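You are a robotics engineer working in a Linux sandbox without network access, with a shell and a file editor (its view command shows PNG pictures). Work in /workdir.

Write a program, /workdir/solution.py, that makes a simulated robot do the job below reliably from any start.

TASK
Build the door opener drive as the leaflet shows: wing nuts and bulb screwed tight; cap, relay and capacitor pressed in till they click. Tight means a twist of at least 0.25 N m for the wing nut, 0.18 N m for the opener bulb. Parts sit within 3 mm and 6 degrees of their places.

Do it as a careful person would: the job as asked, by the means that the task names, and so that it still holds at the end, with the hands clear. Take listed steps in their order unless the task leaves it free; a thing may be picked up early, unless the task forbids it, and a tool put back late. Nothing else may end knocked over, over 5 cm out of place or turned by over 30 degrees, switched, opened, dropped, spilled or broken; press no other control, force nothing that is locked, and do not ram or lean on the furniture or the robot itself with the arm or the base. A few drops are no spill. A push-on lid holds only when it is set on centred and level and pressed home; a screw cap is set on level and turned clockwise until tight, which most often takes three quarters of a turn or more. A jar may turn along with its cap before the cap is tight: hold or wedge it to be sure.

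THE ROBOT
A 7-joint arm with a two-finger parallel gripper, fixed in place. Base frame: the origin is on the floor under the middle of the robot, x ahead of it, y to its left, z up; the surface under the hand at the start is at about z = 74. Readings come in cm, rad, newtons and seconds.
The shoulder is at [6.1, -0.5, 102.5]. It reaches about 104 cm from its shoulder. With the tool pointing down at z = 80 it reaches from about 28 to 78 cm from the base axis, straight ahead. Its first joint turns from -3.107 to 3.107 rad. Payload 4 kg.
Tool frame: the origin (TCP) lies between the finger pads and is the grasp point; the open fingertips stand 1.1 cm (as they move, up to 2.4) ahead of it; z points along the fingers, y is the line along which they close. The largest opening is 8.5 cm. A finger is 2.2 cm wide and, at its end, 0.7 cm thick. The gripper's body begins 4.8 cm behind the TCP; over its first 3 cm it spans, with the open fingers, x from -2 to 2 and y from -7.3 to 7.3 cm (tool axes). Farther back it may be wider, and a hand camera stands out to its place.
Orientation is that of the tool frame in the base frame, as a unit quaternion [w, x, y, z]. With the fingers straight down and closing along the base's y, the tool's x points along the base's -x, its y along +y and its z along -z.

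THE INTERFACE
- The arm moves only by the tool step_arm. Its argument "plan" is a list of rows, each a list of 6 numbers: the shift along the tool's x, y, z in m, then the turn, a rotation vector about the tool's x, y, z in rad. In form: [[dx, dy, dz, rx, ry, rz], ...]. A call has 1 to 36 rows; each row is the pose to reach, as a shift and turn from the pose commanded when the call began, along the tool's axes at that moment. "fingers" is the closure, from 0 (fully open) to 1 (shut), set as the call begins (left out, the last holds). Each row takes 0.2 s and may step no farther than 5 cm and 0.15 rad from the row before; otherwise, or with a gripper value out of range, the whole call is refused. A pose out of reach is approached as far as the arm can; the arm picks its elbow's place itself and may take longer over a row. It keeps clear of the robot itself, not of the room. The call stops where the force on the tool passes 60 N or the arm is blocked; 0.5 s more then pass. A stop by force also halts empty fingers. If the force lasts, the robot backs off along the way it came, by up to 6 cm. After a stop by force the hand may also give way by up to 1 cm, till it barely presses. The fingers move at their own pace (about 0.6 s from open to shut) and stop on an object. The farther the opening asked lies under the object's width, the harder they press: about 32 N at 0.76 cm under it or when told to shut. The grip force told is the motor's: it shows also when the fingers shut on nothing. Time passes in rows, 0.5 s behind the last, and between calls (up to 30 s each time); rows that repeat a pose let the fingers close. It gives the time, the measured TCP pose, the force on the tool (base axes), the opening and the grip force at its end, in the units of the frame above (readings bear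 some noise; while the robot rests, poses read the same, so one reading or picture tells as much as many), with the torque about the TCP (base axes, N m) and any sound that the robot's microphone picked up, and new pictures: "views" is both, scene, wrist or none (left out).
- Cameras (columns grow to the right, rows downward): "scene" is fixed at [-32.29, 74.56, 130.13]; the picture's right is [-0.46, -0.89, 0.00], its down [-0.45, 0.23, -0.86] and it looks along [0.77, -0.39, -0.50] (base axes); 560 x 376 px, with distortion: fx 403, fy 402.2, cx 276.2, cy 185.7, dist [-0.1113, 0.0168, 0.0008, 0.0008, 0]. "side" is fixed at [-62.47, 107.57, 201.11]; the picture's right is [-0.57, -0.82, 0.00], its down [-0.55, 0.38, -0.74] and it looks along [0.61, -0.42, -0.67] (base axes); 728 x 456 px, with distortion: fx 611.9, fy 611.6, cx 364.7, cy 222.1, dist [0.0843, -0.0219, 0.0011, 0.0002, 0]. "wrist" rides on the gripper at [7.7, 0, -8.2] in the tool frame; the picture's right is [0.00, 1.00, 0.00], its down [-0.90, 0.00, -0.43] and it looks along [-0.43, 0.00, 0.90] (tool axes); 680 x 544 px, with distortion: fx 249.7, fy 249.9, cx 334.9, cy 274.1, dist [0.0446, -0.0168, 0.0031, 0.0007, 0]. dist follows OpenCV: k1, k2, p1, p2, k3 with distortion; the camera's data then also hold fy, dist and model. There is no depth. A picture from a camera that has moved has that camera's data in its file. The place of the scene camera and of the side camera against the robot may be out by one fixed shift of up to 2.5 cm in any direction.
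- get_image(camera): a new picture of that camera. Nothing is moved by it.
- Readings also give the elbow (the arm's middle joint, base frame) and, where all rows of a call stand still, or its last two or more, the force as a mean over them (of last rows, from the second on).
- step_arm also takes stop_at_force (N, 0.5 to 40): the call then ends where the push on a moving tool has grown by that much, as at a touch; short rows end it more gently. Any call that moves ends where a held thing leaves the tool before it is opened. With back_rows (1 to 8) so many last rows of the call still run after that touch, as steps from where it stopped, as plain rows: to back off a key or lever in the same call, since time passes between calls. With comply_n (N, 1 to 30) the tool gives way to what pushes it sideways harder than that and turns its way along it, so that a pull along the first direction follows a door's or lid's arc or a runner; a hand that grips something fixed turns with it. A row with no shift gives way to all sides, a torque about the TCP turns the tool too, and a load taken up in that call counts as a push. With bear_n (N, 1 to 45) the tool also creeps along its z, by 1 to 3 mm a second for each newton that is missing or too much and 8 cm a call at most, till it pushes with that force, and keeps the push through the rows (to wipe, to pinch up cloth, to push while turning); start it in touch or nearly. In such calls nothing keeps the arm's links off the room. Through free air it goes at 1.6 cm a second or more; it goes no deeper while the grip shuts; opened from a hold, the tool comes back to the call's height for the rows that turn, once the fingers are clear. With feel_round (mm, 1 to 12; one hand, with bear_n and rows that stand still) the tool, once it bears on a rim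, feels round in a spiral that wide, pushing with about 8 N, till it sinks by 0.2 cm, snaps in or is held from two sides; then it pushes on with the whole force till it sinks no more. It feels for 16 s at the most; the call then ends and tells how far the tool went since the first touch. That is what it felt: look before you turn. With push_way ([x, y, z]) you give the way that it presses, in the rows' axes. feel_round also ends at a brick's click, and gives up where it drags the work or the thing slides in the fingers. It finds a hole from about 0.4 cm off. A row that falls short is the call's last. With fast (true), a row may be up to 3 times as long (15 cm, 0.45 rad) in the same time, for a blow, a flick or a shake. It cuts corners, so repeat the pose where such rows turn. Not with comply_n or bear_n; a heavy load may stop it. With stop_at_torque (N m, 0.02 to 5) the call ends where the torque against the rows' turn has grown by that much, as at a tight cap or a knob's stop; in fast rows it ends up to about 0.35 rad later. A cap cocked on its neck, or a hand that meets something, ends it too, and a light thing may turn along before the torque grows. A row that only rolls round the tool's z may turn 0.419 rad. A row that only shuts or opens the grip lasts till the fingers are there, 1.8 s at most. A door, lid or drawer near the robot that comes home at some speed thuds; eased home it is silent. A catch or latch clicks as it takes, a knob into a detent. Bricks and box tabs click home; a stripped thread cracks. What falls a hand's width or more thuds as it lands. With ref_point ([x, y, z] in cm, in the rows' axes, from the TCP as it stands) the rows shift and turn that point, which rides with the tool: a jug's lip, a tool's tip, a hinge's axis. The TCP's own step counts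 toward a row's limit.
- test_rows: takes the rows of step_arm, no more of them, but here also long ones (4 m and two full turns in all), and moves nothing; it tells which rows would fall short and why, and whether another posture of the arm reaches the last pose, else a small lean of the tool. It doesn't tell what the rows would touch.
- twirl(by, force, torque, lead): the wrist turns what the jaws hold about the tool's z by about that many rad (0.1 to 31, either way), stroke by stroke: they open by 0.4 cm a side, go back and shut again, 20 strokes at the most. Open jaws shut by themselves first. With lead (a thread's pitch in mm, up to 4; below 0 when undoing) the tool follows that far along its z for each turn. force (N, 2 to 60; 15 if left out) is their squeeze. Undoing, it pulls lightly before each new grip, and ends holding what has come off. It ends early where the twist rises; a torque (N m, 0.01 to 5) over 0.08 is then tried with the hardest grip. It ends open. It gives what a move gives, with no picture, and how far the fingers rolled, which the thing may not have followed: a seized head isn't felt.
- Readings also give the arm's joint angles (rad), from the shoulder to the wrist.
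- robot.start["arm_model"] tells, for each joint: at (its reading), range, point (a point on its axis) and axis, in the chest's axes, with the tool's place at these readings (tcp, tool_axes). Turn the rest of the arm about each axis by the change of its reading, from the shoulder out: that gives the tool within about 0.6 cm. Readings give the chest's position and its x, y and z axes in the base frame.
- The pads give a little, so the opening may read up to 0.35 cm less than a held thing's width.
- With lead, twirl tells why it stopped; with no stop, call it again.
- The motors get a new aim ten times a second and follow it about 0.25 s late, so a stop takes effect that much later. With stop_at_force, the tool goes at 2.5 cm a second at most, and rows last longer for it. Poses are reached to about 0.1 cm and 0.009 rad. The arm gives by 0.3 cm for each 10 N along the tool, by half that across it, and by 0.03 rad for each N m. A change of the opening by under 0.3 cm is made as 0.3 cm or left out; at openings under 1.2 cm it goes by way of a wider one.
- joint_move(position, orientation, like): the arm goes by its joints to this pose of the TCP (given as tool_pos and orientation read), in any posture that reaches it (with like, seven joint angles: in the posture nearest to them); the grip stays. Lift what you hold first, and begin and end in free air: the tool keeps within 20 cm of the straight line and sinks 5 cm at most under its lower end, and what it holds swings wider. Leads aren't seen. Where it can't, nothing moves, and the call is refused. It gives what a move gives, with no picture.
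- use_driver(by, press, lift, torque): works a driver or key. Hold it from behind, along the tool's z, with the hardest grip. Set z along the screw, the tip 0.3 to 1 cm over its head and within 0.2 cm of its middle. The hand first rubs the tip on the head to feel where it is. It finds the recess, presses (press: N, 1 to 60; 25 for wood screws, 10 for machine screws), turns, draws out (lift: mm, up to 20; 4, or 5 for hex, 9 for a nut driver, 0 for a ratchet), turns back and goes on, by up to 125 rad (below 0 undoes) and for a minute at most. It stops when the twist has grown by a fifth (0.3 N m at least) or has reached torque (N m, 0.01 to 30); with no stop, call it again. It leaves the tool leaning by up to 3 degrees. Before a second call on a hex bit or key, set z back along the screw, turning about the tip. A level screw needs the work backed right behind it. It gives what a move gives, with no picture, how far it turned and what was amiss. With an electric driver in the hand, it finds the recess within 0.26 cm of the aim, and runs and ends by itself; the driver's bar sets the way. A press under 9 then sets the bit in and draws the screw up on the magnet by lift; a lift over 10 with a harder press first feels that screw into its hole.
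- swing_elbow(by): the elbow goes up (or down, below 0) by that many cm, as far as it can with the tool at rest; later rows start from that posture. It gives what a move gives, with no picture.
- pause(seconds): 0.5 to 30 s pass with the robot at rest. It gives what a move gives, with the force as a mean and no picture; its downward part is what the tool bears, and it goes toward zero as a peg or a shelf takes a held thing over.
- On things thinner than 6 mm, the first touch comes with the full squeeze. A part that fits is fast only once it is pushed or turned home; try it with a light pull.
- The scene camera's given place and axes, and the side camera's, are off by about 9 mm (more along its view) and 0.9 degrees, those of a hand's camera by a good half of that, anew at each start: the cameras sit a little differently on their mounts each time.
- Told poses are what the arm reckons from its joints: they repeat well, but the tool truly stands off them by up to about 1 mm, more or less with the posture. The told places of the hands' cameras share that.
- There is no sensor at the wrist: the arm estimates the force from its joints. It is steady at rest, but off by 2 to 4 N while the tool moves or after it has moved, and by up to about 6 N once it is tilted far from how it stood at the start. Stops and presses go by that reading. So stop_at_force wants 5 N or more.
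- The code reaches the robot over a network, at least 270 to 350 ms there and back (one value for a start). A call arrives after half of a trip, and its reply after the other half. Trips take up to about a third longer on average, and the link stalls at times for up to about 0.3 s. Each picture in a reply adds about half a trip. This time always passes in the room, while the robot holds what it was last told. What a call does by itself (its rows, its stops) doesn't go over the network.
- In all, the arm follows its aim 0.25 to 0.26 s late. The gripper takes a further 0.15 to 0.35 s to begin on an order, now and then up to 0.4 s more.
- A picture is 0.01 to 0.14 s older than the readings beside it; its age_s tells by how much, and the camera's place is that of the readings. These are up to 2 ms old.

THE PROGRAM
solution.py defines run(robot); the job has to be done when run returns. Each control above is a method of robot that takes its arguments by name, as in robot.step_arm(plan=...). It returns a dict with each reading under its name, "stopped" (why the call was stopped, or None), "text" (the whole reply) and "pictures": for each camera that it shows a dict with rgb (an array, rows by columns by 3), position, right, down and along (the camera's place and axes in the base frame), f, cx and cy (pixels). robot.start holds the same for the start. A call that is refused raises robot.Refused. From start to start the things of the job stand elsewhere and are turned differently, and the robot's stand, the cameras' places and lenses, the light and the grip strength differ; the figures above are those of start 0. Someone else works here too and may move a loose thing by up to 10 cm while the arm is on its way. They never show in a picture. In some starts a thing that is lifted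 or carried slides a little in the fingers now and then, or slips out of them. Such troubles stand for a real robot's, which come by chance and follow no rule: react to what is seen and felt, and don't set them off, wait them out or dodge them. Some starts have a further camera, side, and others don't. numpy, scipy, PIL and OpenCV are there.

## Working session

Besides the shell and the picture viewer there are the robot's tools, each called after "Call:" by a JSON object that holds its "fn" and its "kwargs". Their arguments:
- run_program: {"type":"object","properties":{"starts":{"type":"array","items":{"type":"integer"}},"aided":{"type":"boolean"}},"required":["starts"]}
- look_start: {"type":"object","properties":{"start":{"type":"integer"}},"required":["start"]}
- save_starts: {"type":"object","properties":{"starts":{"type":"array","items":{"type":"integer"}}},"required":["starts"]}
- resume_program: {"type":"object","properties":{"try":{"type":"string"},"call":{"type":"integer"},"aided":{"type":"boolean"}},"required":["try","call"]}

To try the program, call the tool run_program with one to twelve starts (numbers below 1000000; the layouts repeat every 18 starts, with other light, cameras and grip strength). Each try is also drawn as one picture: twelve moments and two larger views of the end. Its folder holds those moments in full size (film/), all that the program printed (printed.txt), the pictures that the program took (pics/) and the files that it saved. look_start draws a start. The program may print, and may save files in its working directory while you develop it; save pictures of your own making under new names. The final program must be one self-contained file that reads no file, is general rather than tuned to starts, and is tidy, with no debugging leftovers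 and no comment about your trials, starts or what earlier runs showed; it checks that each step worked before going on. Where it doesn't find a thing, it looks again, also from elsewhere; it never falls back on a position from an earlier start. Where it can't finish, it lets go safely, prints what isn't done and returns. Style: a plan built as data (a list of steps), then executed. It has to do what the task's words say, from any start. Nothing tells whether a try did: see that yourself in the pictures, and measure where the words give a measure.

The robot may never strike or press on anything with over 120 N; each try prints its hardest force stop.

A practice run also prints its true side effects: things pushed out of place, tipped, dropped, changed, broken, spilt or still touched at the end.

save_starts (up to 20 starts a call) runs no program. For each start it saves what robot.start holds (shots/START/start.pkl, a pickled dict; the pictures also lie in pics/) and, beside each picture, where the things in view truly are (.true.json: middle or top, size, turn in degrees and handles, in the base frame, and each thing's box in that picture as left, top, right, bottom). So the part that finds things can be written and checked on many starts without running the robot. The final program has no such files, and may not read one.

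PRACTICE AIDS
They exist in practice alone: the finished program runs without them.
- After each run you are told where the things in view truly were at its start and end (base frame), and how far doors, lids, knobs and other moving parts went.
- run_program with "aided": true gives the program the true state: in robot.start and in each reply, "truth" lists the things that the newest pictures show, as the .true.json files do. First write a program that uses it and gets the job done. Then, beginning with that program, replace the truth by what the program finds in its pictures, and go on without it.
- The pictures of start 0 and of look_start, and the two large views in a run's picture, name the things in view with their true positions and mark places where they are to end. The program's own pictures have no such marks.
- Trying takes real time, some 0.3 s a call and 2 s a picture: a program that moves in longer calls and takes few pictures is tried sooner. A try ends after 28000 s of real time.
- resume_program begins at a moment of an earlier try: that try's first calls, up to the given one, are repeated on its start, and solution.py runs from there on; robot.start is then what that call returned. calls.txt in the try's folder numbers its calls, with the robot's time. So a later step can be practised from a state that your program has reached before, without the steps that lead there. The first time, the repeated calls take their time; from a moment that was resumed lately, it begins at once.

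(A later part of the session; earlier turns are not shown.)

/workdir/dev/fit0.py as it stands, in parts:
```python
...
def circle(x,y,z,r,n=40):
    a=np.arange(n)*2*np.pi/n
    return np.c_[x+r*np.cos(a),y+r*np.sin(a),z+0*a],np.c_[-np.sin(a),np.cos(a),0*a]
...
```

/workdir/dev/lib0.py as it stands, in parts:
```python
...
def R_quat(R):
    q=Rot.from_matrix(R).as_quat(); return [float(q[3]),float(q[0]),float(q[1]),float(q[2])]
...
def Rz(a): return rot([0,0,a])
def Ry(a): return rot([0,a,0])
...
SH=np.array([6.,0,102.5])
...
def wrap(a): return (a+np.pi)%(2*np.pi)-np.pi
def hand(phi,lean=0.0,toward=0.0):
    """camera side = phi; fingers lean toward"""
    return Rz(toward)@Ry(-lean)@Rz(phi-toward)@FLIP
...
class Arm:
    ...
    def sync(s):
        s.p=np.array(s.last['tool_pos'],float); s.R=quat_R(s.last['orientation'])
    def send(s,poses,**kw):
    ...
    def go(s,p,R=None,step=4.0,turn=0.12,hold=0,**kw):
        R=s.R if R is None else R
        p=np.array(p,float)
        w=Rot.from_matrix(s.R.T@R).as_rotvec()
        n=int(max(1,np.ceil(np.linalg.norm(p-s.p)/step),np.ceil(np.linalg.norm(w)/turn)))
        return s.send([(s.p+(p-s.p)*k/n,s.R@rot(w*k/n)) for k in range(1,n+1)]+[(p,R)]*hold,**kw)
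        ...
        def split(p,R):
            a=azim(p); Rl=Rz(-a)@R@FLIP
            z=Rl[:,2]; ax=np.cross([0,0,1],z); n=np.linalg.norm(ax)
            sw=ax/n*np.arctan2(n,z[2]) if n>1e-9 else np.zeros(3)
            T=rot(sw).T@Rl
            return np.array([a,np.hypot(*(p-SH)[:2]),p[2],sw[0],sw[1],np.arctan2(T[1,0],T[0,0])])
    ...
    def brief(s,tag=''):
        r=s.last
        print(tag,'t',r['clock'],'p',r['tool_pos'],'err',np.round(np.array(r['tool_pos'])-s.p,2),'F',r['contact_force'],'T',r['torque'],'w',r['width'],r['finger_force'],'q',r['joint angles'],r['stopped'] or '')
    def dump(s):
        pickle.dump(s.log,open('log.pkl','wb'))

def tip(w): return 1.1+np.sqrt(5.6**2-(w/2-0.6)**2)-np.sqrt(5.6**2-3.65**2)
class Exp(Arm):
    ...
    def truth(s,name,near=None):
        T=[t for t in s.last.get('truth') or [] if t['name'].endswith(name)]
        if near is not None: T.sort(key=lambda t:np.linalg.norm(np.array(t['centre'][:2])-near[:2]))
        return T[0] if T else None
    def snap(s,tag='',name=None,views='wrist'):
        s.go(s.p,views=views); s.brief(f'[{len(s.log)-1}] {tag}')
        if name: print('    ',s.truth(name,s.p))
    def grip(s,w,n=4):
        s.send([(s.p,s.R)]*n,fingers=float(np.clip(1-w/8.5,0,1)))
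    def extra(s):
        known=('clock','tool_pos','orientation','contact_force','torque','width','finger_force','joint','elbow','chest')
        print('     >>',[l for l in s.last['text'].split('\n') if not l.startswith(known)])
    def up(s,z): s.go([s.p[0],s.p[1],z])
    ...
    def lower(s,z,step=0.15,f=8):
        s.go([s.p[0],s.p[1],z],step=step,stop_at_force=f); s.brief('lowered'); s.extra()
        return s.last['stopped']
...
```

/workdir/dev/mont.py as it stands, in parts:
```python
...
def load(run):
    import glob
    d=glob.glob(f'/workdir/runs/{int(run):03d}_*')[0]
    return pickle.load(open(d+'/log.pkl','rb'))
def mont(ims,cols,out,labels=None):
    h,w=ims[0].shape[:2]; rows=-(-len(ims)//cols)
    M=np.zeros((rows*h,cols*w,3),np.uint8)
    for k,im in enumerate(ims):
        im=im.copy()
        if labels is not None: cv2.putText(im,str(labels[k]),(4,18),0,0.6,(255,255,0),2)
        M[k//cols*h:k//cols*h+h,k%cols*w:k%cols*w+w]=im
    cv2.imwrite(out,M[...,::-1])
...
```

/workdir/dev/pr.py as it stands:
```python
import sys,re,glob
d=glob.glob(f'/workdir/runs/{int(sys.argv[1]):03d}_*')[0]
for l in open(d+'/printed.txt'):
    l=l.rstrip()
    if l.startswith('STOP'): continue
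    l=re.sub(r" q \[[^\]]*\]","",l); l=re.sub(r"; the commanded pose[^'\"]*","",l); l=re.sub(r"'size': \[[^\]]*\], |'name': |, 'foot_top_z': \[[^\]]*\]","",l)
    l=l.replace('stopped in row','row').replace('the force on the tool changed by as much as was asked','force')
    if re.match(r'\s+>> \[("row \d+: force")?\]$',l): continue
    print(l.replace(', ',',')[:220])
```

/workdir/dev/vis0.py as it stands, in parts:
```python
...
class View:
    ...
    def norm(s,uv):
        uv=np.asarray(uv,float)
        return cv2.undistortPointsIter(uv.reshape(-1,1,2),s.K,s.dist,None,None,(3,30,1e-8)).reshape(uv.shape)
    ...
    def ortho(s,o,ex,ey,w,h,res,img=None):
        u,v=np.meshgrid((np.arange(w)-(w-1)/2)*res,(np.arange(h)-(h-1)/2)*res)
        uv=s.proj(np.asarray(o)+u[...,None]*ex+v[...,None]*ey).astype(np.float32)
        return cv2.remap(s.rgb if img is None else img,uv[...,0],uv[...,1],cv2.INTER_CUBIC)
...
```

Call:
{"fn": "resume_program", "kwargs": {"try": "006_start5", "call": 154, "aided": true}}

```text
start 5: the program ran to its end; ended at 363 s after 29 calls; force stops 0; side effects: none; picture: runs/007_start5/film.png
truly, at the start (base frame, cm): flanged bearing middle [22.7, 43.0, 75.0], turned 102.0 degrees; flanged bearing middle [43.1, 60.5, 75.0], turned -41.0 degrees; drive shaft middle [37.8, 59.0, 80.4], turned -45.0 degrees; nylon gear middle [28.7, 51.8, 75.6], turned 19.0 degrees; shaft spacer middle [13.2, 63.2, 74.6], turned 59.0 degrees; bearing bridge middle [24.4, 63.3, 75.3], turned 45.0 degrees; chain sprocket middle [63.9, 39.8, 74.8], turned 45.0 degrees; control board middle [73.3, 10.0, 74.8], turned -6.0 degrees; wing nut middle [48.7, 9.3, 75.0], turned 137.0 degrees; wing nut middle [37.7, 18.6, 75.0], turned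 130.0 degrees; shaft cap middle [57.2, -2.8, 74.8], turned 69.0 degrees; motor capacitor middle [62.1, 4.1, 75.7], turned -97.0 degrees; motor relay middle [79.3, -2.5, 75.5], turned -159.0 degrees; opener bulb middle [85.3, 26.9, 75.9], turned 171.0 degrees
truly, at the end (base frame, cm): flanged bearing middle [45.8, 33.6, 82.4], turned -25.0 degrees; drive shaft middle [45.7, 33.6, 80.3], turned -25.0 degrees; nylon gear middle [45.7, 33.6, 78.5], turned 37.0 degrees; shaft spacer middle [45.7, 33.6, 80.7], turned 43.0 degrees; bearing bridge middle [45.7, 33.6, 82.2], turned 135.0 degrees; chain sprocket middle [63.9, 39.8, 74.8], turned 45.0 degrees; control board middle [73.3, 10.0, 74.8], turned -6.0 degrees; wing nut middle [49.8, 29.6, 84.1], turned 171.0 degrees; wing nut middle [37.7, 18.6, 75.0], turned 130.0 degrees; shaft cap middle [57.2, -2.8, 74.8], turned 69.0 degrees; motor capacitor middle [62.1, 4.1, 75.7], turned -97.0 degrees; motor relay middle [79.3, -2.5, 75.5], turned -159.0 degrees; opener bulb middle [85.3, 26.9, 75.9], turned 171.0 degrees; opener chassis middle [48.1, 33.9, 78.6], turned -45.0 degrees; leaflet middle [66.0, 65.1, 87.3], turned -59.0 degrees
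e': 'wing nut', 'centre': [49.8, 29.6, 84.1], 'size': [3.8, 1.8, 2.0], 'yaw': -173.0, 'tilt': 0, 'foot_top_z': [83.1, 85.1]}
more t 346.9 p [49.76, 29.62, 85.72] err [-0.01 -0.01 -0.01] F [0.2, -2.4, -0.5] T [0.4, 0.08, 0.1] w 1.79 40.2 q [-0.003, 1.148, -1.372, 1.461, 1.129, 1.435, 1.74] 
     >> ['mean force: [0.2, -2.41, -0.59]']
[5] more t 347.9 p [49.76, 29.62, 85.72] err [-0.01 -0.01 -0.01] F [0.2, -2.4, -0.6] T [0.37, 0.08, 0.1] w 1.79 40.0 q [-0.003, 1.148, -1.372, 1.461, 1.129, 1.435, 1.74] 
     {'name': 'wing nut', 'centre': [49.8, 29.6, 84.1], 'size': [3.8, 1.8, 2.0], 'yaw': -177.0, 'tilt': 0, 'foot_top_z': [83.1, 85.1]}
more t 350.9 p [49.76, 29.61, 85.72] err [-0.01 -0.02 -0.01] F [0.7, -0.7, -1.0] T [0.12, 0.18, 0.0] w 1.79 40.3 q [-0.002, 1.14, -1.36, 1.461, 1.119, 1.424, 1.672] 
     >> ['mean force: [0.6, -0.7, -1.03]']
[6] more t 351.9 p [49.76, 29.61, 85.72] err [-0.01 -0.02 -0.01] F [0.6, -0.7, -1.0] T [0.11, 0.18, 0.0] w 1.79 39.8 q [-0.002, 1.14, -1.36, 1.461, 1.119, 1.424, 1.672] 
     {'name': 'wing nut', 'centre': [49.8, 29.6, 84.1], 'size': [3.8, 1.8, 2.0], 'yaw': 179.0, 'tilt': 0, 'foot_top_z': [83.1, 85.1]}
more t 355.0 p [49.76, 29.61, 85.72] err [-0.01 -0.02 -0.01] F [-0.7, -0.7, -1.5] T [0.05, -0.02, 0.04] w 1.79 40.0 q [0.0, 1.133, -1.347, 1.461, 1.11, 1.415, 1.613] 
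     >> ['mean force: [-0.65, -0.74, -1.5]']
[7] more t 356.0 p [49.76, 29.61, 85.72] err [-0.01 -0.02 -0.01] F [-0.7, -0.6, -1.4] T [0.06, -0.03, 0.04] w 1.79 40.0 q [0.0, 1.133, -1.347, 1.459, 1.11, 1.415, 1.613] 
     {'name': 'wing nut', 'centre': [49.8, 29.6, 84.1], 'size': [3.8, 1.8, 2.0], 'yaw': 175.0, 'tilt': 0, 'foot_top_z': [83.1, 85.1]}
more t 359.1 p [49.76, 29.61, 85.72] err [-0.01 -0.02 -0.01] F [-0.6, -1.4, -1.4] T [0.13, -0.04, -0.08] w 1.79 40.2 q [0.002, 1.124, -1.335, 1.461, 1.1, 1.407, 1.548] 
     >> ['mean force: [-0.52, -1.33, -1.36]']
[8] more t 360.0 p [49.76, 29.61, 85.72] err [-0.01 -0.02 -0.01] F [-0.5, -1.3, -1.3] T [0.1, -0.06, -0.09] w 1.79 39.6 q [0.002, 1.124, -1.335, 1.459, 1.1, 1.407, 1.548] 
     {'name': 'wing nut', 'centre': [49.8, 29.6, 84.1], 'size': [3.8, 1.8, 2.0], 'yaw': 171.0, 'tilt': 0, 'foot_top_z': [83.1, 85.1]}
[9] open t 363.1 p [49.76, 29.61, 85.72] err [-0.01 -0.02 -0.01] F [-0.5, -1.5, -1.3] T [0.15, -0.02, -0.09] w 4.87 0.0 q [0.002, 1.124, -1.333, 1.459, 1.098, 1.405, 1.545] 
     {'name': 'wing nut', 'centre': [49.8, 29.6, 84.1], 'size': [3.8, 1.8, 2.0], 'yaw': 171.0, 'tilt': 0, 'foot_top_z': [83.1, 85.1]}
```

```bash
cd /workdir; python3 dev/pr.py 7 | cut -c1-170
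```

```text
lowered t 321.7 p [49.71,29.73,85.78] err [0. 0. 0.] F [-0.9,0.9,0.3] T [0.14,-0.03,-0.09] w 1.79 39.7 row 7: force's line,as far along as the tool got
     >> ["row 7: force's line,as far along as the tool got"]
[0] seat t 322.7 p [49.71,29.73,85.78] err [0. 0. 0.] F [-0.7,2.2,-0.3] T [0.13,-0.03,-0.1] w 1.79 39.6
     {'wing nut','centre': [49.8,29.6,84.1],'yaw': -131.0,'tilt': 0}
turn t 324.4 p [49.73,29.7,85.77] err [0. 0. 0.] F [-0.8,1.0,-0.3] T [0.04,-0.15,0.04] w 1.79 39.5 row 4: the torque grew by the amount asked
     >> ['row 4: the torque grew by the amount asked']
[1] turned t 325.4 p [49.73,29.7,85.77] err [0. 0. 0.] F [-0.8,0.6,-0.4] T [0.01,-0.14,0.02] w 1.79 39.9
     {'wing nut','centre': [49.8,29.6,84.1],'yaw': -149.0,'tilt': 0}
regrip t 333.2 p [49.77,29.64,85.74] err [ 0.04 -0.06 -0.03] F [1.4,-3.0,-0.5] T [0.05,0.09,-0.07] w 1.79 40.3
turn t 334.7 p [49.77,29.63,85.73] err [0. 0. 0.] F [0.0,-1.3,-0.5] T [0.21,-0.05,0.02] w 1.79 39.8 row 3: the torque grew by the amount asked
     >> ['row 3: the torque grew by the amount asked']
[2] turned t 335.7 p [49.77,29.63,85.73] err [0. 0. 0.] F [-0.1,-0.9,-0.5] T [0.19,-0.05,0.0] w 1.79 40.0
     {'wing nut','centre': [49.8,29.6,84.1],'yaw': -165.0,'tilt': 0}
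more t 338.8 p [49.77,29.62,85.73] err [ 0.   -0.01  0.  ] F [0.7,-1.0,-0.8] T [0.26,0.11,-0.03] w 1.79 39.7
     >> ['mean force: [0.68,-1.04,-0.76]']
[3] more t 339.7 p [49.77,29.62,85.73] err [ 0.   -0.01  0.  ] F [0.8,-1.1,-0.8] T [0.25,0.11,-0.03] w 1.79 40.2
     {'wing nut','centre': [49.8,29.6,84.1],'yaw': -169.0,'tilt': 0}
more t 342.8 p [49.76,29.62,85.73] err [-0.01 -0.01  0.  ] F [1.4,-1.8,-1.1] T [0.29,0.25,-0.05] w 1.79 39.7
     >> ['mean force: [1.43,-1.8,-1.16]']
[4] more t 343.8 p [49.76,29.62,85.73] err [-0.01 -0.01  0.  ] F [1.4,-1.8,-1.2] T [0.28,0.24,-0.03] w 1.79 39.7
     {'wing nut','centre': [49.8,29.6,84.1],'yaw': -173.0,'tilt': 0}
more t 346.9 p [49.76,29.62,85.72] err [-0.01 -0.01 -0.01] F [0.2,-2.4,-0.5] T [0.4,0.08,0.1] w 1.79 40.2
     >> ['mean force: [0.2,-2.41,-0.59]']
[5] more t 347.9 p [49.76,29.62,85.72] err [-0.01 -0.01 -0.01] F [0.2,-2.4,-0.6] T [0.37,0.08,0.1] w 1.79 40.0
     {'wing nut','centre': [49.8,29.6,84.1],'yaw': -177.0,'tilt': 0}
more t 350.9 p [49.76,29.61,85.72] err [-0.01 -0.02 -0.01] F [0.7,-0.7,-1.0] T [0.12,0.18,0.0] w 1.79 40.3
     >> ['mean force: [0.6,-0.7,-1.03]']
[6] more t 351.9 p [49.76,29.61,85.72] err [-0.01 -0.02 -0.01] F [0.6,-0.7,-1.0] T [0.11,0.18,0.0] w 1.79 39.8
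     {'wing nut','centre': [49.8,29.6,84.1],'yaw': 179.0,'tilt': 0}
more t 355.0 p [49.76,29.61,85.72] err [-0.01 -0.02 -0.01] F [-0.7,-0.7,-1.5] T [0.05,-0.02,0.04] w 1.79 40.0
     >> ['mean force: [-0.65,-0.74,-1.5]']
[7] more t 356.0 p [49.76,29.61,85.72] err [-0.01 -0.02 -0.01] F [-0.7,-0.6,-1.4] T [0.06,-0.03,0.04] w 1.79 40.0
     {'wing nut','centre': [49.8,29.6,84.1],'yaw': 175.0,'tilt': 0}
more t 359.1 p [49.76,29.61,85.72] err [-0.01 -0.02 -0.01] F [-0.6,-1.4,-1.4] T [0.13,-0.04,-0.08] w 1.79 40.2
     >> ['mean force: [-0.52,-1.33,-1.36]']
[8] more t 360.0 p [49.76,29.61,85.72] err [-0.01 -0.02 -0.01] F [-0.5,-1.3,-1.3] T [0.1,-0.06,-0.09] w 1.79 39.6
     {'wing nut','centre': [49.8,29.6,84.1],'yaw': 171.0,'tilt': 0}
[9] open t 363.1 p [49.76,29.61,85.72] err [-0.01 -0.02 -0.01] F [-0.5,-1.5,-1.3] T [0.15,-0.02,-0.09] w 4.87 0.0
     {'wing nut','centre': [49.8,29.6,84.1],'yaw': 171.0,'tilt': 0}
```

```bash
cd /workdir; cat > solution.py <<'EOF'
exec(open('/workdir/dev/lib0.py').read())
def run(robot):
    a=Exp(robot); D=np.radians
    def roll(ang,dz=0,per=0.3,**kw):
        n=int(np.ceil(abs(ang)/per))
        return a.send([(a.p+[0,0,dz*k/n],a.R@Rz(ang*k/n)) for k in range(1,n+1)],**kw)
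    a.lower(a.p[2]-0.5,step=0.08,f=6); a.snap('seat','nut')
    roll(D(90),per=0.14,dz=-0.03,stop_at_torque=0.35); a.brief('turn'); a.extra(); a.snap('turned','nut')
    for k in range(12):
        a.grip(4.8); roll(-np.pi,per=0.4); a.grip(0)
        roll(np.pi,per=0.14,dz=-0.06,stop_at_torque=0.35); a.brief('turn'); a.extra(); st=a.last['stopped']; a.snap('turned','nut')
        if st: break
    for k in range(6):
        roll(D(3),per=0.02); a.send([(a.p,a.R)]*3); a.brief('more'); a.extra(); a.snap('more','nut')
        if abs(a.last['torque'][2])>0.6: break
    a.grip(4.8); a.snap('open','nut')
    a.dump()
EOF
```

```text
(no output)
```

Call:
{"fn": "resume_program", "kwargs": {"try": "006_start5", "call": 154, "aided": true}}

```text
start 5: the program ran to its end; ended at 473 s after 64 calls; force stops 0; side effects: none; picture: runs/008_start5/film.png
truly, at the start (base frame, cm): flanged bearing middle [22.7, 43.0, 75.0], turned 102.0 degrees; flanged bearing middle [43.1, 60.5, 75.0], turned -41.0 degrees; drive shaft middle [37.8, 59.0, 80.4], turned -45.0 degrees; nylon gear middle [28.7, 51.8, 75.6], turned 19.0 degrees; shaft spacer middle [13.2, 63.2, 74.6], turned 59.0 degrees; bearing bridge middle [24.4, 63.3, 75.3], turned 45.0 degrees; chain sprocket middle [63.9, 39.8, 74.8], turned 45.0 degrees; control board middle [73.3, 10.0, 74.8], turned -6.0 degrees; wing nut middle [48.7, 9.3, 75.0], turned 137.0 degrees; wing nut middle [37.7, 18.6, 75.0], turned 130.0 degrees; shaft cap middle [57.2, -2.8, 74.8], turned 69.0 degrees; motor capacitor middle [62.1, 4.1, 75.7], turned -97.0 degrees; motor relay middle [79.3, -2.5, 75.5], turned -159.0 degrees; opener bulb middle [85.3, 26.9, 75.9], turned 171.0 degrees
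truly, at the end (base frame, cm): flanged bearing middle [45.8, 33.6, 82.4], turned -25.0 degrees; drive shaft middle [45.7, 33.6, 80.3], turned -25.0 degrees; nylon gear middle [45.7, 33.6, 78.5], turned 37.0 degrees; shaft spacer middle [45.7, 33.6, 80.7], turned 43.0 degrees; bearing bridge middle [45.8, 33.6, 82.2], turned 135.0 degrees; chain sprocket middle [63.9, 39.8, 74.8], turned 45.0 degrees; control board middle [73.3, 10.0, 74.8], turned -6.0 degrees; wing nut middle [49.9, 29.6, 83.6], turned -162.0 degrees; wing nut middle [37.7, 18.6, 75.0], turned 130.0 degrees; shaft cap middle [57.2, -2.8, 74.8], turned 69.0 degrees; motor capacitor middle [62.1, 4.1, 75.7], turned -97.0 degrees; motor relay middle [79.3, -2.5, 75.5], turned -159.0 degrees; opener bulb middle [85.3, 26.9, 75.9], turned 171.0 degrees; opener chassis middle [48.1, 33.9, 78.6], turned -45.0 degrees; leaflet middle [66.0, 65.1, 87.3], turned -59.0 degrees
: [49.9, 29.6, 83.6], 'size': [3.8, 1.8, 2.0], 'yaw': -154.0, 'tilt': 0, 'foot_top_z': [82.6, 84.6]}
more t 457.6 p [49.8, 29.65, 85.25] err [-0.02 -0.01  0.  ] F [-0.7, -0.8, 1.1] T [-0.09, 0.03, 0.23] w 1.68 40.1 q [0.028, 1.051, -1.194, 1.459, 0.986, 1.304, -1.342] 
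     >> ['mean force: [-0.13, 0.47, 0.09]']
[12] more t 458.5 p [49.8, 29.65, 85.25] err [-0.02 -0.01  0.  ] F [-0.7, -0.9, 1.1] T [-0.03, 0.01, 0.24] w 1.68 40.1 q [0.028, 1.049, -1.194, 1.459, 0.986, 1.304, -1.344] 
     {'name': 'wing nut', 'centre': [49.9, 29.6, 83.6], 'size': [3.8, 1.8, 2.0], 'yaw': -156.0, 'tilt': 0, 'foot_top_z': [82.6, 84.6]}
more t 461.4 p [49.78, 29.65, 85.25] err [-0.04 -0.01  0.  ] F [0.6, -0.1, -1.0] T [-0.04, 0.05, 0.15] w 1.71 39.9 q [0.031, 1.042, -1.182, 1.461, 0.977, 1.295, -1.389] 
     >> ['mean force: [-0.1, -1.06, -0.22]']
[13] more t 462.4 p [49.78, 29.65, 85.25] err [-0.04 -0.01  0.  ] F [-0.1, 0.0, -1.0] T [0.23, -0.2, 0.23] w 1.71 39.3 q [0.031, 1.042, -1.182, 1.461, 0.977, 1.295, -1.391] 
     {'name': 'wing nut', 'centre': [49.9, 29.6, 83.6], 'size': [3.8, 1.8, 2.0], 'yaw': -158.0, 'tilt': 0, 'foot_top_z': [82.6, 84.6]}
more t 465.3 p [49.76, 29.66, 85.25] err [-0.06  0.    0.  ] F [0.8, 0.3, -0.3] T [-0.05, 0.14, 0.09] w 1.71 40.3 q [0.031, 1.045, -1.185, 1.461, 0.983, 1.3, -1.443] 
     >> ['mean force: [0.12, -0.55, 0.13]']
[14] more t 466.2 p [49.76, 29.66, 85.25] err [-0.06  0.    0.  ] F [-0.4, -1.9, 1.3] T [0.27, 0.04, 0.13] w 1.71 39.5 q [0.031, 1.045, -1.185, 1.461, 0.983, 1.3, -1.443] 
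     {'name': 'wing nut', 'centre': [49.9, 29.6, 83.6], 'size': [3.8, 1.8, 2.0], 'yaw': -160.0, 'tilt': 0, 'foot_top_z': [82.6, 84.6]}
more t 469.1 p [49.77, 29.66, 85.25] err [-0.05  0.    0.  ] F [-3.4, -3.6, 0.0] T [0.45, -0.09, 0.27] w 1.71 40.1 q [0.035, 1.04, -1.173, 1.454, 0.967, 1.297, -1.487] 
     >> ['mean force: [-2.42, -2.75, 0.19]']
[15] more t 470.1 p [49.77, 29.66, 85.25] err [-0.05  0.    0.  ] F [-3.1, -2.9, 0.3] T [-0.03, 0.18, 0.06] w 1.71 39.8 q [0.035, 1.04, -1.173, 1.454, 0.967, 1.297, -1.487] 
     {'name': 'wing nut', 'centre': [49.9, 29.6, 83.6], 'size': [3.8, 1.8, 2.0], 'yaw': -162.0, 'tilt': 0, 'foot_top_z': [82.6, 84.6]}
[16] open t 473.2 p [49.81, 29.67, 85.25] err [-0.01  0.01  0.  ] F [-0.8, -0.1, -0.2] T [-0.03, -0.05, -0.05] w 4.79 0.1 q [0.033, 1.037, -1.171, 1.461, 0.969, 1.288, -1.499] 
     {'name': 'wing nut', 'centre': [49.9, 29.6, 83.6], 'size': [3.8, 1.8, 2.0], 'yaw': -162.0, 'tilt': 0, 'foot_top_z': [82.6, 84.6]}
```

```bash
cd /workdir; python3 dev/pr.py 8 | grep -v "^\[" | cut -c1-170
```

```text
lowered t 321.7 p [49.71,29.73,85.78] err [0. 0. 0.] F [-0.9,0.9,0.3] T [0.14,-0.03,-0.09] w 1.79 39.7 row 7: force's line,as far along as the tool got
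     >> ["row 7: force's line,as far along as the tool got"]
     {'wing nut','centre': [49.8,29.6,84.1],'yaw': -131.0,'tilt': 0}
turn t 326.8 p [49.73,29.55,85.72] err [ 0.02 -0.18 -0.03] F [-2.3,-2.9,-0.1] T [0.16,0.07,0.05] w 1.79 39.7
     {'wing nut','centre': [49.8,29.6,84.1],'yaw': 139.0,'tilt': 0}
turn t 341.4 p [49.63,29.69,85.62] err [-0.08 -0.04 -0.07] F [-2.7,-2.1,0.0] T [0.18,0.18,0.06] w 1.79 39.9
     {'wing nut','centre': [49.8,29.6,84.0],'yaw': -41.0,'tilt': 0}
turn t 355.9 p [49.64,29.69,85.56] err [-0.07 -0.04 -0.07] F [-3.2,-1.9,-1.4] T [0.3,0.23,0.05] w 1.79 40.3
     {'wing nut','centre': [49.8,29.6,83.9],'yaw': 140.0,'tilt': 0}
turn t 370.4 p [49.67,29.65,85.55] err [-0.04 -0.08 -0.02] F [-2.4,-0.8,-0.3] T [0.11,0.0,-0.1] w 1.79 39.8
     {'wing nut','centre': [49.8,29.6,83.9],'yaw': -40.0,'tilt': 0}
turn t 385.1 p [49.63,29.69,85.47] err [-0.08 -0.04 -0.04] F [-1.2,-0.1,0.6] T [0.03,0.42,-0.02] w 1.79 40.6
     {'wing nut','centre': [49.9,29.6,83.8],'yaw': 141.0,'tilt': 0}
turn t 399.6 p [49.65,29.67,85.45] err [-0.06 -0.06  0.  ] F [-1.3,-0.5,-0.9] T [0.15,0.19,0.05] w 1.79 40.3
     {'wing nut','centre': [49.9,29.6,83.8],'yaw': -39.0,'tilt': 0}
turn t 415.0 p [49.68,29.68,85.36] err [-0.03 -0.05 -0.03] F [-3.6,-2.9,0.4] T [0.26,-0.05,-0.05] w 1.79 39.5
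     {'wing nut','centre': [49.9,29.6,83.7],'yaw': 141.0,'tilt': 0}
turn t 432.4 p [49.68,29.67,85.31] err [-0.03 -0.06 -0.02] F [-2.9,-2.3,-0.5] T [0.2,0.07,0.09] w 1.79 40.2
     {'wing nut','centre': [49.9,29.6,83.6],'yaw': -38.0,'tilt': 0}
turn t 446.0 p [49.82,29.66,85.25] err [0. 0. 0.] F [0.1,-1.1,-1.1] T [0.09,0.0,-0.02] w 1.68 39.7 row 17: the torque grew by the amount asked
     >> ['row 17: the torque grew by the amount asked']
     {'wing nut','centre': [49.9,29.6,83.6],'yaw': -151.0,'tilt': 0}
more t 449.8 p [49.8,29.66,85.25] err [-0.02  0.    0.  ] F [-0.4,-1.6,0.3] T [0.09,-0.01,0.29] w 1.68 39.7
     >> ['mean force: [-0.04,-0.32,-0.57]']
     {'wing nut','centre': [49.9,29.6,83.6],'yaw': -152.0,'tilt': 0}
more t 453.7 p [49.8,29.66,85.25] err [-0.02  0.    0.  ] F [-0.1,-0.2,0.2] T [-0.34,0.08,0.27] w 1.68 39.8
     >> ['mean force: [-0.16,0.02,-0.3]']
     {'wing nut','centre': [49.9,29.6,83.6],'yaw': -154.0,'tilt': 0}
more t 457.6 p [49.8,29.65,85.25] err [-0.02 -0.01  0.  ] F [-0.7,-0.8,1.1] T [-0.09,0.03,0.23] w 1.68 40.1
     >> ['mean force: [-0.13,0.47,0.09]']
     {'wing nut','centre': [49.9,29.6,83.6],'yaw': -156.0,'tilt': 0}
more t 461.4 p [49.78,29.65,85.25] err [-0.04 -0.01  0.  ] F [0.6,-0.1,-1.0] T [-0.04,0.05,0.15] w 1.71 39.9
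     >> ['mean force: [-0.1,-1.06,-0.22]']
     {'wing nut','centre': [49.9,29.6,83.6],'yaw': -158.0,'tilt': 0}
more t 465.3 p [49.76,29.66,85.25] err [-0.06  0.    0.  ] F [0.8,0.3,-0.3] T [-0.05,0.14,0.09] w 1.71 40.3
     >> ['mean force: [0.12,-0.55,0.13]']
     {'wing nut','centre': [49.9,29.6,83.6],'yaw': -160.0,'tilt': 0}
more t 469.1 p [49.77,29.66,85.25] err [-0.05  0.    0.  ] F [-3.4,-3.6,0.0] T [0.45,-0.09,0.27] w 1.71 40.1
     >> ['mean force: [-2.42,-2.75,0.19]']
     {'wing nut','centre': [49.9,29.6,83.6],'yaw': -162.0,'tilt': 0}
     {'wing nut','centre': [49.9,29.6,83.6],'yaw': -162.0,'tilt': 0}
```

```bash
cd /workdir; tail -2 runs/008_start5/calls.txt; cat > solution.py <<'EOF'
exec(open('/workdir/dev/lib0.py').read())
def run(robot):
    a=Exp(robot); D=np.radians
    def roll(ang,dz=0,per=0.3,**kw):
        n=int(np.ceil(abs(ang)/per))
        return a.send([(a.p+[0,0,dz*k/n],a.R@Rz(ang*k/n)) for k in range(1,n+1)],**kw)
    a.go([a.p[0],a.p[1],74+8.6+1.05+tip(0.4)])
    phi=np.arctan2(a.R[1,0],a.R[0,0]); print(np.degrees(phi))
    d=(phi-D(-162)+np.pi/2)%np.pi-np.pi/2
    roll(d-np.pi); a.grip(0,1); a.snap('regrip','nut')
    for k in range(24):
        roll(D(4),per=0.035,views='wrist'); a.brief('more'); print('    ',a.truth('nut',a.p)['yaw'],[l for l in a.last['text'].split('\n') if 'sound' in l or 'hear' in l])
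    a.grip(4.8); a.snap('open','nut')
    a.dump()
EOF
```

```text
217 472.2 s step_arm
218 473.2 s step_arm
```

Call:
{"fn": "resume_program", "kwargs": {"try": "008_start5", "call": 218, "aided": true}}

```text
start 5: the program ran to its end; ended at 516 s after 30 calls; force stops 0; side effects: none; picture: runs/009_start5/film.png
truly, at the start (base frame, cm): flanged bearing middle [22.7, 43.0, 75.0], turned 102.0 degrees; flanged bearing middle [43.1, 60.5, 75.0], turned -41.0 degrees; drive shaft middle [37.8, 59.0, 80.4], turned -45.0 degrees; nylon gear middle [28.7, 51.8, 75.6], turned 19.0 degrees; shaft spacer middle [13.2, 63.2, 74.6], turned 59.0 degrees; bearing bridge middle [24.4, 63.3, 75.3], turned 45.0 degrees; chain sprocket middle [63.9, 39.8, 74.8], turned 45.0 degrees; control board middle [73.3, 10.0, 74.8], turned -6.0 degrees; wing nut middle [48.7, 9.3, 75.0], turned 137.0 degrees; wing nut middle [37.7, 18.6, 75.0], turned 130.0 degrees; shaft cap middle [57.2, -2.8, 74.8], turned 69.0 degrees; motor capacitor middle [62.1, 4.1, 75.7], turned -97.0 degrees; motor relay middle [79.3, -2.5, 75.5], turned -159.0 degrees; opener bulb middle [85.3, 26.9, 75.9], turned 171.0 degrees
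truly, at the end (base frame, cm): flanged bearing middle [45.8, 33.6, 82.4], turned -26.0 degrees; drive shaft middle [45.7, 33.6, 80.4], turned -25.0 degrees; nylon gear middle [45.7, 33.6, 78.5], turned 37.0 degrees; shaft spacer middle [45.7, 33.6, 80.7], turned 43.0 degrees; bearing bridge middle [45.8, 33.6, 82.2], turned 134.0 degrees; chain sprocket middle [63.9, 39.8, 74.8], turned 45.0 degrees; control board middle [73.3, 10.0, 74.8], turned -6.0 degrees; wing nut middle [49.9, 29.6, 83.6], turned 141.0 degrees; wing nut middle [37.7, 18.6, 75.0], turned 130.0 degrees; shaft cap middle [57.2, -2.8, 74.8], turned 69.0 degrees; motor capacitor middle [62.1, 4.1, 75.7], turned -97.0 degrees; motor relay middle [79.3, -2.5, 75.5], turned -159.0 degrees; opener bulb middle [85.3, 26.9, 75.9], turned 171.0 degrees; opener chassis middle [48.1, 33.9, 78.6], turned -45.0 degrees; leaflet middle [66.0, 65.1, 87.3], turned -59.0 degrees
]
more t 498.5 p [49.81, 29.62, 86.09] err [ 0.01 -0.04  0.  ] F [1.5, -1.2, 0.6] T [0.04, 0.19, 1.25] w 1.29 39.9 q [-0.012, 1.281, -1.578, 1.45, 1.283, 1.609, 1.145] 
     170.0 []
more t 499.8 p [49.8, 29.62, 86.08] err [ 0.   -0.04 -0.01] F [-0.8, -1.9, -1.2] T [0.1, -0.41, 1.32] w 1.37 39.6 q [-0.014, 1.274, -1.569, 1.452, 1.276, 1.599, 1.079] 
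     168.0 []
more t 501.1 p [49.78, 29.62, 86.08] err [-0.02 -0.04 -0.01] F [1.8, -1.4, -0.6] T [0.13, 0.34, 1.24] w 1.43 39.7 q [-0.01, 1.278, -1.573, 1.452, 1.279, 1.606, 1.004] 
     165.0 []
more t 502.5 p [49.77, 29.63, 86.08] err [-0.03 -0.03 -0.01] F [2.2, 0.5, -0.7] T [-0.28, -0.05, 1.28] w 1.48 39.9 q [-0.01, 1.271, -1.564, 1.45, 1.272, 1.597, 0.944] 
     163.0 []
more t 503.8 p [49.77, 29.63, 86.07] err [-0.03 -0.03 -0.02] F [-2.1, -2.0, -0.8] T [0.16, -0.24, 1.42] w 1.57 40.3 q [-0.009, 1.264, -1.552, 1.449, 1.262, 1.59, 0.878] 
     160.0 []
more t 505.1 p [49.77, 29.63, 86.07] err [-0.03 -0.03 -0.02] F [-1.5, -1.6, 0.3] T [0.04, -0.06, 1.51] w 1.65 39.8 q [-0.009, 1.257, -1.541, 1.445, 1.253, 1.583, 0.815] 
     158.0 []
more t 506.4 p [49.78, 29.62, 86.07] err [-0.02 -0.04 -0.02] F [0.9, -0.3, 0.2] T [0.05, 0.21, 1.7] w 1.71 39.9 q [-0.01, 1.258, -1.543, 1.447, 1.251, 1.581, 0.75] 
     155.0 []
more t 507.8 p [49.77, 29.62, 86.06] err [-0.03 -0.04 -0.03] F [-0.1, -3.8, -1.0] T [0.28, 0.24, 1.8] w 1.76 39.9 q [-0.012, 1.253, -1.534, 1.447, 1.244, 1.574, 0.684] 
     153.0 []
more t 509.1 p [49.78, 29.62, 86.06] err [-0.02 -0.04 -0.03] F [0.3, -1.4, -1.3] T [0.06, 0.53, 1.89] w 1.85 39.6 q [-0.01, 1.246, -1.524, 1.443, 1.234, 1.566, 0.621] 
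     150.0 []
more t 510.4 p [49.78, 29.62, 86.05] err [-0.02 -0.04 -0.04] F [-1.2, -0.8, -0.5] T [-0.07, 0.26, 1.87] w 1.88 39.7 q [-0.009, 1.237, -1.511, 1.442, 1.225, 1.559, 0.557] 
     147.0 []
more t 511.7 p [49.78, 29.62, 86.05] err [-0.02 -0.04 -0.04] F [-1.0, -3.0, -0.5] T [0.22, 0.39, 1.97] w 1.96 40.1 q [-0.01, 1.239, -1.515, 1.447, 1.23, 1.559, 0.487] 
     144.0 []
more t 513.0 p [49.78, 29.62, 86.05] err [-0.02 -0.04 -0.04] F [-2.0, -2.5, -0.6] T [0.18, -0.08, 1.84] w 1.99 40.0 q [-0.01, 1.232, -1.504, 1.445, 1.22, 1.55, 0.426] 
     141.0 []
[25] open t 516.1 p [49.83, 29.64, 86.07] err [ 0.03 -0.02 -0.02] F [0.2, -0.2, -1.5] T [0.07, -0.04, -0.06] w 4.87 0.1 q [-0.012, 1.227, -1.497, 1.445, 1.215, 1.541, 0.367] 
     {'name': 'wing nut', 'centre': [49.9, 29.6, 83.6], 'size': [3.8, 1.8, 2.0], 'yaw': 141.0, 'tilt': 0, 'foot_top_z': [82.6, 84.6]}
```

```bash
cd /workdir; python3 dev/pr.py 9 | paste - - | cut -c1-190
```

```text
-11.706136121480421	[0] regrip t 481.2 p [49.84,29.64,86.08] err [ 0.04 -0.02 -0.01] F [1.2,-0.8,-0.8] T [0.13,0.24,-0.11] w 0.39 36.0
     {'wing nut','centre': [49.9,29.6,83.6],'yaw': -162.0,'tilt': 0}	more t 482.6 p [49.83,29.65,86.08] err [ 0.03 -0.01 -0.01] F [0.3,-1.9,0.7] T [0.25,-0.03,0.45] w 0.45 36.3
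     -164.0 []	more t 483.9 p [49.83,29.65,86.08] err [ 0.03 -0.01 -0.01] F [0.6,-1.8,-1.3] T [0.41,-0.13,0.67] w 0.45 37.0
     -167.0 []	more t 485.2 p [49.83,29.64,86.08] err [ 0.03 -0.02 -0.01] F [-0.9,-1.7,-1.6] T [0.33,-0.41,0.67] w 0.53 37.0
     -170.0 []	more t 486.5 p [49.83,29.65,86.09] err [ 0.03 -0.01  0.  ] F [0.5,-0.9,-0.8] T [0.19,-0.25,0.8] w 0.56 38.0
     -172.0 []	more t 487.8 p [49.82,29.64,86.09] err [ 0.02 -0.02  0.  ] F [1.8,-0.5,-0.9] T [0.12,0.14,0.79] w 0.59 38.5
     -175.0 []	more t 489.2 p [49.81,29.64,86.09] err [ 0.01 -0.02  0.  ] F [1.0,-1.8,-1.4] T [0.34,0.01,0.86] w 0.67 39.4
     -177.0 []	more t 490.6 p [49.82,29.63,86.09] err [ 0.02 -0.03  0.  ] F [1.4,-2.9,0.1] T [0.53,-0.02,1.09] w 0.76 39.7
     -179.0 []	more t 491.9 p [49.82,29.63,86.09] err [ 0.02 -0.03  0.  ] F [0.4,-1.4,0.0] T [0.14,0.26,0.96] w 0.84 39.8
     179.0 []	more t 493.2 p [49.84,29.63,86.09] err [ 0.04 -0.03  0.  ] F [0.6,-0.3,-1.7] T [-0.03,-0.07,1.09] w 0.95 39.6
     178.0 []	more t 494.5 p [49.84,29.62,86.09] err [ 0.04 -0.04  0.  ] F [1.3,0.1,-1.4] T [-0.06,0.06,1.11] w 1.04 40.1
     176.0 []	more t 495.9 p [49.85,29.62,86.09] err [ 0.05 -0.04  0.  ] F [2.1,-1.2,-1.9] T [0.08,0.39,1.14] w 1.12 40.6
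     174.0 []	more t 497.2 p [49.83,29.62,86.09] err [ 0.03 -0.04  0.  ] F [2.2,0.2,-1.0] T [-0.02,0.44,1.25] w 1.2 39.9
     172.0 []	more t 498.5 p [49.81,29.62,86.09] err [ 0.01 -0.04  0.  ] F [1.5,-1.2,0.6] T [0.04,0.19,1.25] w 1.29 39.9
     170.0 []	more t 499.8 p [49.8,29.62,86.08] err [ 0.   -0.04 -0.01] F [-0.8,-1.9,-1.2] T [0.1,-0.41,1.32] w 1.37 39.6
     168.0 []	more t 501.1 p [49.78,29.62,86.08] err [-0.02 -0.04 -0.01] F [1.8,-1.4,-0.6] T [0.13,0.34,1.24] w 1.43 39.7
     165.0 []	more t 502.5 p [49.77,29.63,86.08] err [-0.03 -0.03 -0.01] F [2.2,0.5,-0.7] T [-0.28,-0.05,1.28] w 1.48 39.9
     163.0 []	more t 503.8 p [49.77,29.63,86.07] err [-0.03 -0.03 -0.02] F [-2.1,-2.0,-0.8] T [0.16,-0.24,1.42] w 1.57 40.3
     160.0 []	more t 505.1 p [49.77,29.63,86.07] err [-0.03 -0.03 -0.02] F [-1.5,-1.6,0.3] T [0.04,-0.06,1.51] w 1.65 39.8
     158.0 []	more t 506.4 p [49.78,29.62,86.07] err [-0.02 -0.04 -0.02] F [0.9,-0.3,0.2] T [0.05,0.21,1.7] w 1.71 39.9
     155.0 []	more t 507.8 p [49.77,29.62,86.06] err [-0.03 -0.04 -0.03] F [-0.1,-3.8,-1.0] T [0.28,0.24,1.8] w 1.76 39.9
     153.0 []	more t 509.1 p [49.78,29.62,86.06] err [-0.02 -0.04 -0.03] F [0.3,-1.4,-1.3] T [0.06,0.53,1.89] w 1.85 39.6
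     150.0 []	more t 510.4 p [49.78,29.62,86.05] err [-0.02 -0.04 -0.04] F [-1.2,-0.8,-0.5] T [-0.07,0.26,1.87] w 1.88 39.7
     147.0 []	more t 511.7 p [49.78,29.62,86.05] err [-0.02 -0.04 -0.04] F [-1.0,-3.0,-0.5] T [0.22,0.39,1.97] w 1.96 40.1
     144.0 []	more t 513.0 p [49.78,29.62,86.05] err [-0.02 -0.04 -0.04] F [-2.0,-2.5,-0.6] T [0.18,-0.08,1.84] w 1.99 40.0
     141.0 []	[25] open t 516.1 p [49.83,29.64,86.07] err [ 0.03 -0.02 -0.02] F [0.2,-0.2,-1.5] T [0.07,-0.04,-0.06] w 4.87 0.1
     {'wing nut','centre': [49.9,29.6,83.6],'yaw': 141.0,'tilt': 0}	
```

```bash
cd /workdir; cat >> dev/lib0.py <<'EOF'

class Kin:
    def __init__(s,start):
        m=start['arm_model']; s.q0=np.array(m['at']); A=np.array(start['chest axes']).T; c=np.array(start['chest position'])
        s.pt=np.array(m['point'])@A.T+c; ax=np.array(m['axis'])@A.T; s.ax=ax/np.linalg.norm(ax,axis=1)[:,None]
        s.p=A@np.array(m['tcp'])+c; s.R=A@np.array(m['tool_axes']).T; s.lim=np.array(m['range'])
    def fk(s,q):
        R=np.eye(3); t=np.zeros(3); ax=[]; pt=[]
        for a,p,M in zip(s.ax,s.pt,Rot.from_rotvec(s.ax*(q-s.q0)[:,None]).as_matrix()):
            ax.append(R@a); pt.append(R@p+t); t=t+R@(p-M@p); R=R@M
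        return R@s.p+t,R@s.R,np.array(ax),np.array(pt)
    def guess(s,p,R):
        w=np.array(p)-30.95*R[:,2]-SH; d=np.linalg.norm(w); a=np.arctan2(w[1],w[0]); L1,L2=42.08,31.43
        c=(d*d-L1*L1-L2*L2)/(2*L1*L2)
        if abs(c)>1: return None
        q4=np.arccos(c); q2=np.arccos(w[2]/d)-np.arctan2(L2*np.sin(q4),L1+L2*c)
        F=(Rz(a)@Ry(q2+q4)).T@R
        q6=np.arccos(np.clip(F[2,2],-1,1)); t=np.arctan2(F[1,2],F[0,2])
        G=(Rz(t)@Ry(q6)).T@F
        return np.array([a,q2,0,q4,-t,q6,wrap(np.pi-np.arctan2(G[1,0],G[0,0]))])
def jmove(a,p,R):
    q=a.kin.guess(p,R); a.last=a.r.joint_move(position=[float(x) for x in p],orientation=R_quat(R),like=[float(x) for x in q])
    a.p,a.R=np.array(p,float),R
    if a.last['stopped']: a.extra(); a.sync()
def over(s,p,R,z=97):
    if s.p[2]<z-0.5: s.up(z)
    jmove(s,[p[0],p[1],z],R)
Exp.over=over
def roll(a,ang,dz=0,per=0.3,**kw):
    n=int(np.ceil(abs(ang)/per))
    return a.send([(a.p+[0,0,dz*k/n],a.R@Rz(ang*k/n)) for k in range(1,n+1)],**kw)
Exp.roll=roll
def grip(s,w,n=1): s.send([(s.p,s.R)]*n,fingers=float(np.clip(1-w/8.5,0,1)))
Exp.grip=grip
EOF
cd dev; python3 -c "
exec(open('lib0.py').read())
st=pickle.load(open('../shots/5/start.pkl','rb')); k=Kin(st)
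for p,R in [([50,20,80],hand(1.0)),([60,-20,80],hand(-1.0,0.5,1.0)),([30,40,90],hand(2,0.6,-1.0))]:
    q=k.guess(p,R); P,Q,_,_=k.fk(q); print(q.round(2),(P-p).round(2),Rot.from_matrix(Q.T@R).as_rotvec().round(3))
"
```

```text
[ 0.43  0.71  0.    1.7  -0.    0.73  0.57] [-0.04  0.11 -0.01] [ 0. -0. -0.]
[-0.62  0.91  0.    1.41 -0.63  0.95  0.02] [0.07 0.07 0.  ] [ 0. -0. -0.]
[1.31 0.79 0.   1.34 0.43 1.46 0.54] [-0.13  0.04 -0.02] [ 0. -0. -0.]
```

```bash
cd /workdir/dev; cat > t5.py <<'EOF'
from fit0 import *
L=load(4); m=pickle.load(open('m4.pkl','rb'))
V=[View(l['pictures']['wrist'],m) for l in L]
def top(v,P,size=12,res=0.024,ang=0):
    ex=np.array([np.cos(ang),np.sin(ang),0]); ey=np.array([np.sin(ang),-np.cos(ang),0])
    n=int(size/res); im=v.ortho(np.array(P,float),ex,ey,n,n,res); im=(255*(im/255.)**0.7).astype(np.uint8)
    for k in range(-int(size/2),int(size/2)+1):
        for j in range(-int(size/2),int(size/2)+1):
            cv2.circle(im,(int(round((n-1)/2+k/res)),int(round((n-1)/2+j/res))),2 if k==j==0 else 1,(0,255,0),-1)
    return im
if __name__=='__main__':
    S=[top(V[i],[85.3,26.9,75.9]) for i in (27,28)]+[top(V[i],[62.1,4.1,75.7]) for i in (21,22)]
    S+=[top(V[i],[73.3,10,75.0],ang=np.radians(-6)) for i in (23,24,21)]+[top(V[23],[73.3,10,75.7],ang=np.radians(-6))]
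    S+=[top(V[i],[68,22,78],size=12,ang=np.radians(-45)) for i in (5,10,9,28)]
    mont(S,4,'/workdir/pics/a.png')
EOF
python3 t5.py
```

```text
(no output)
```

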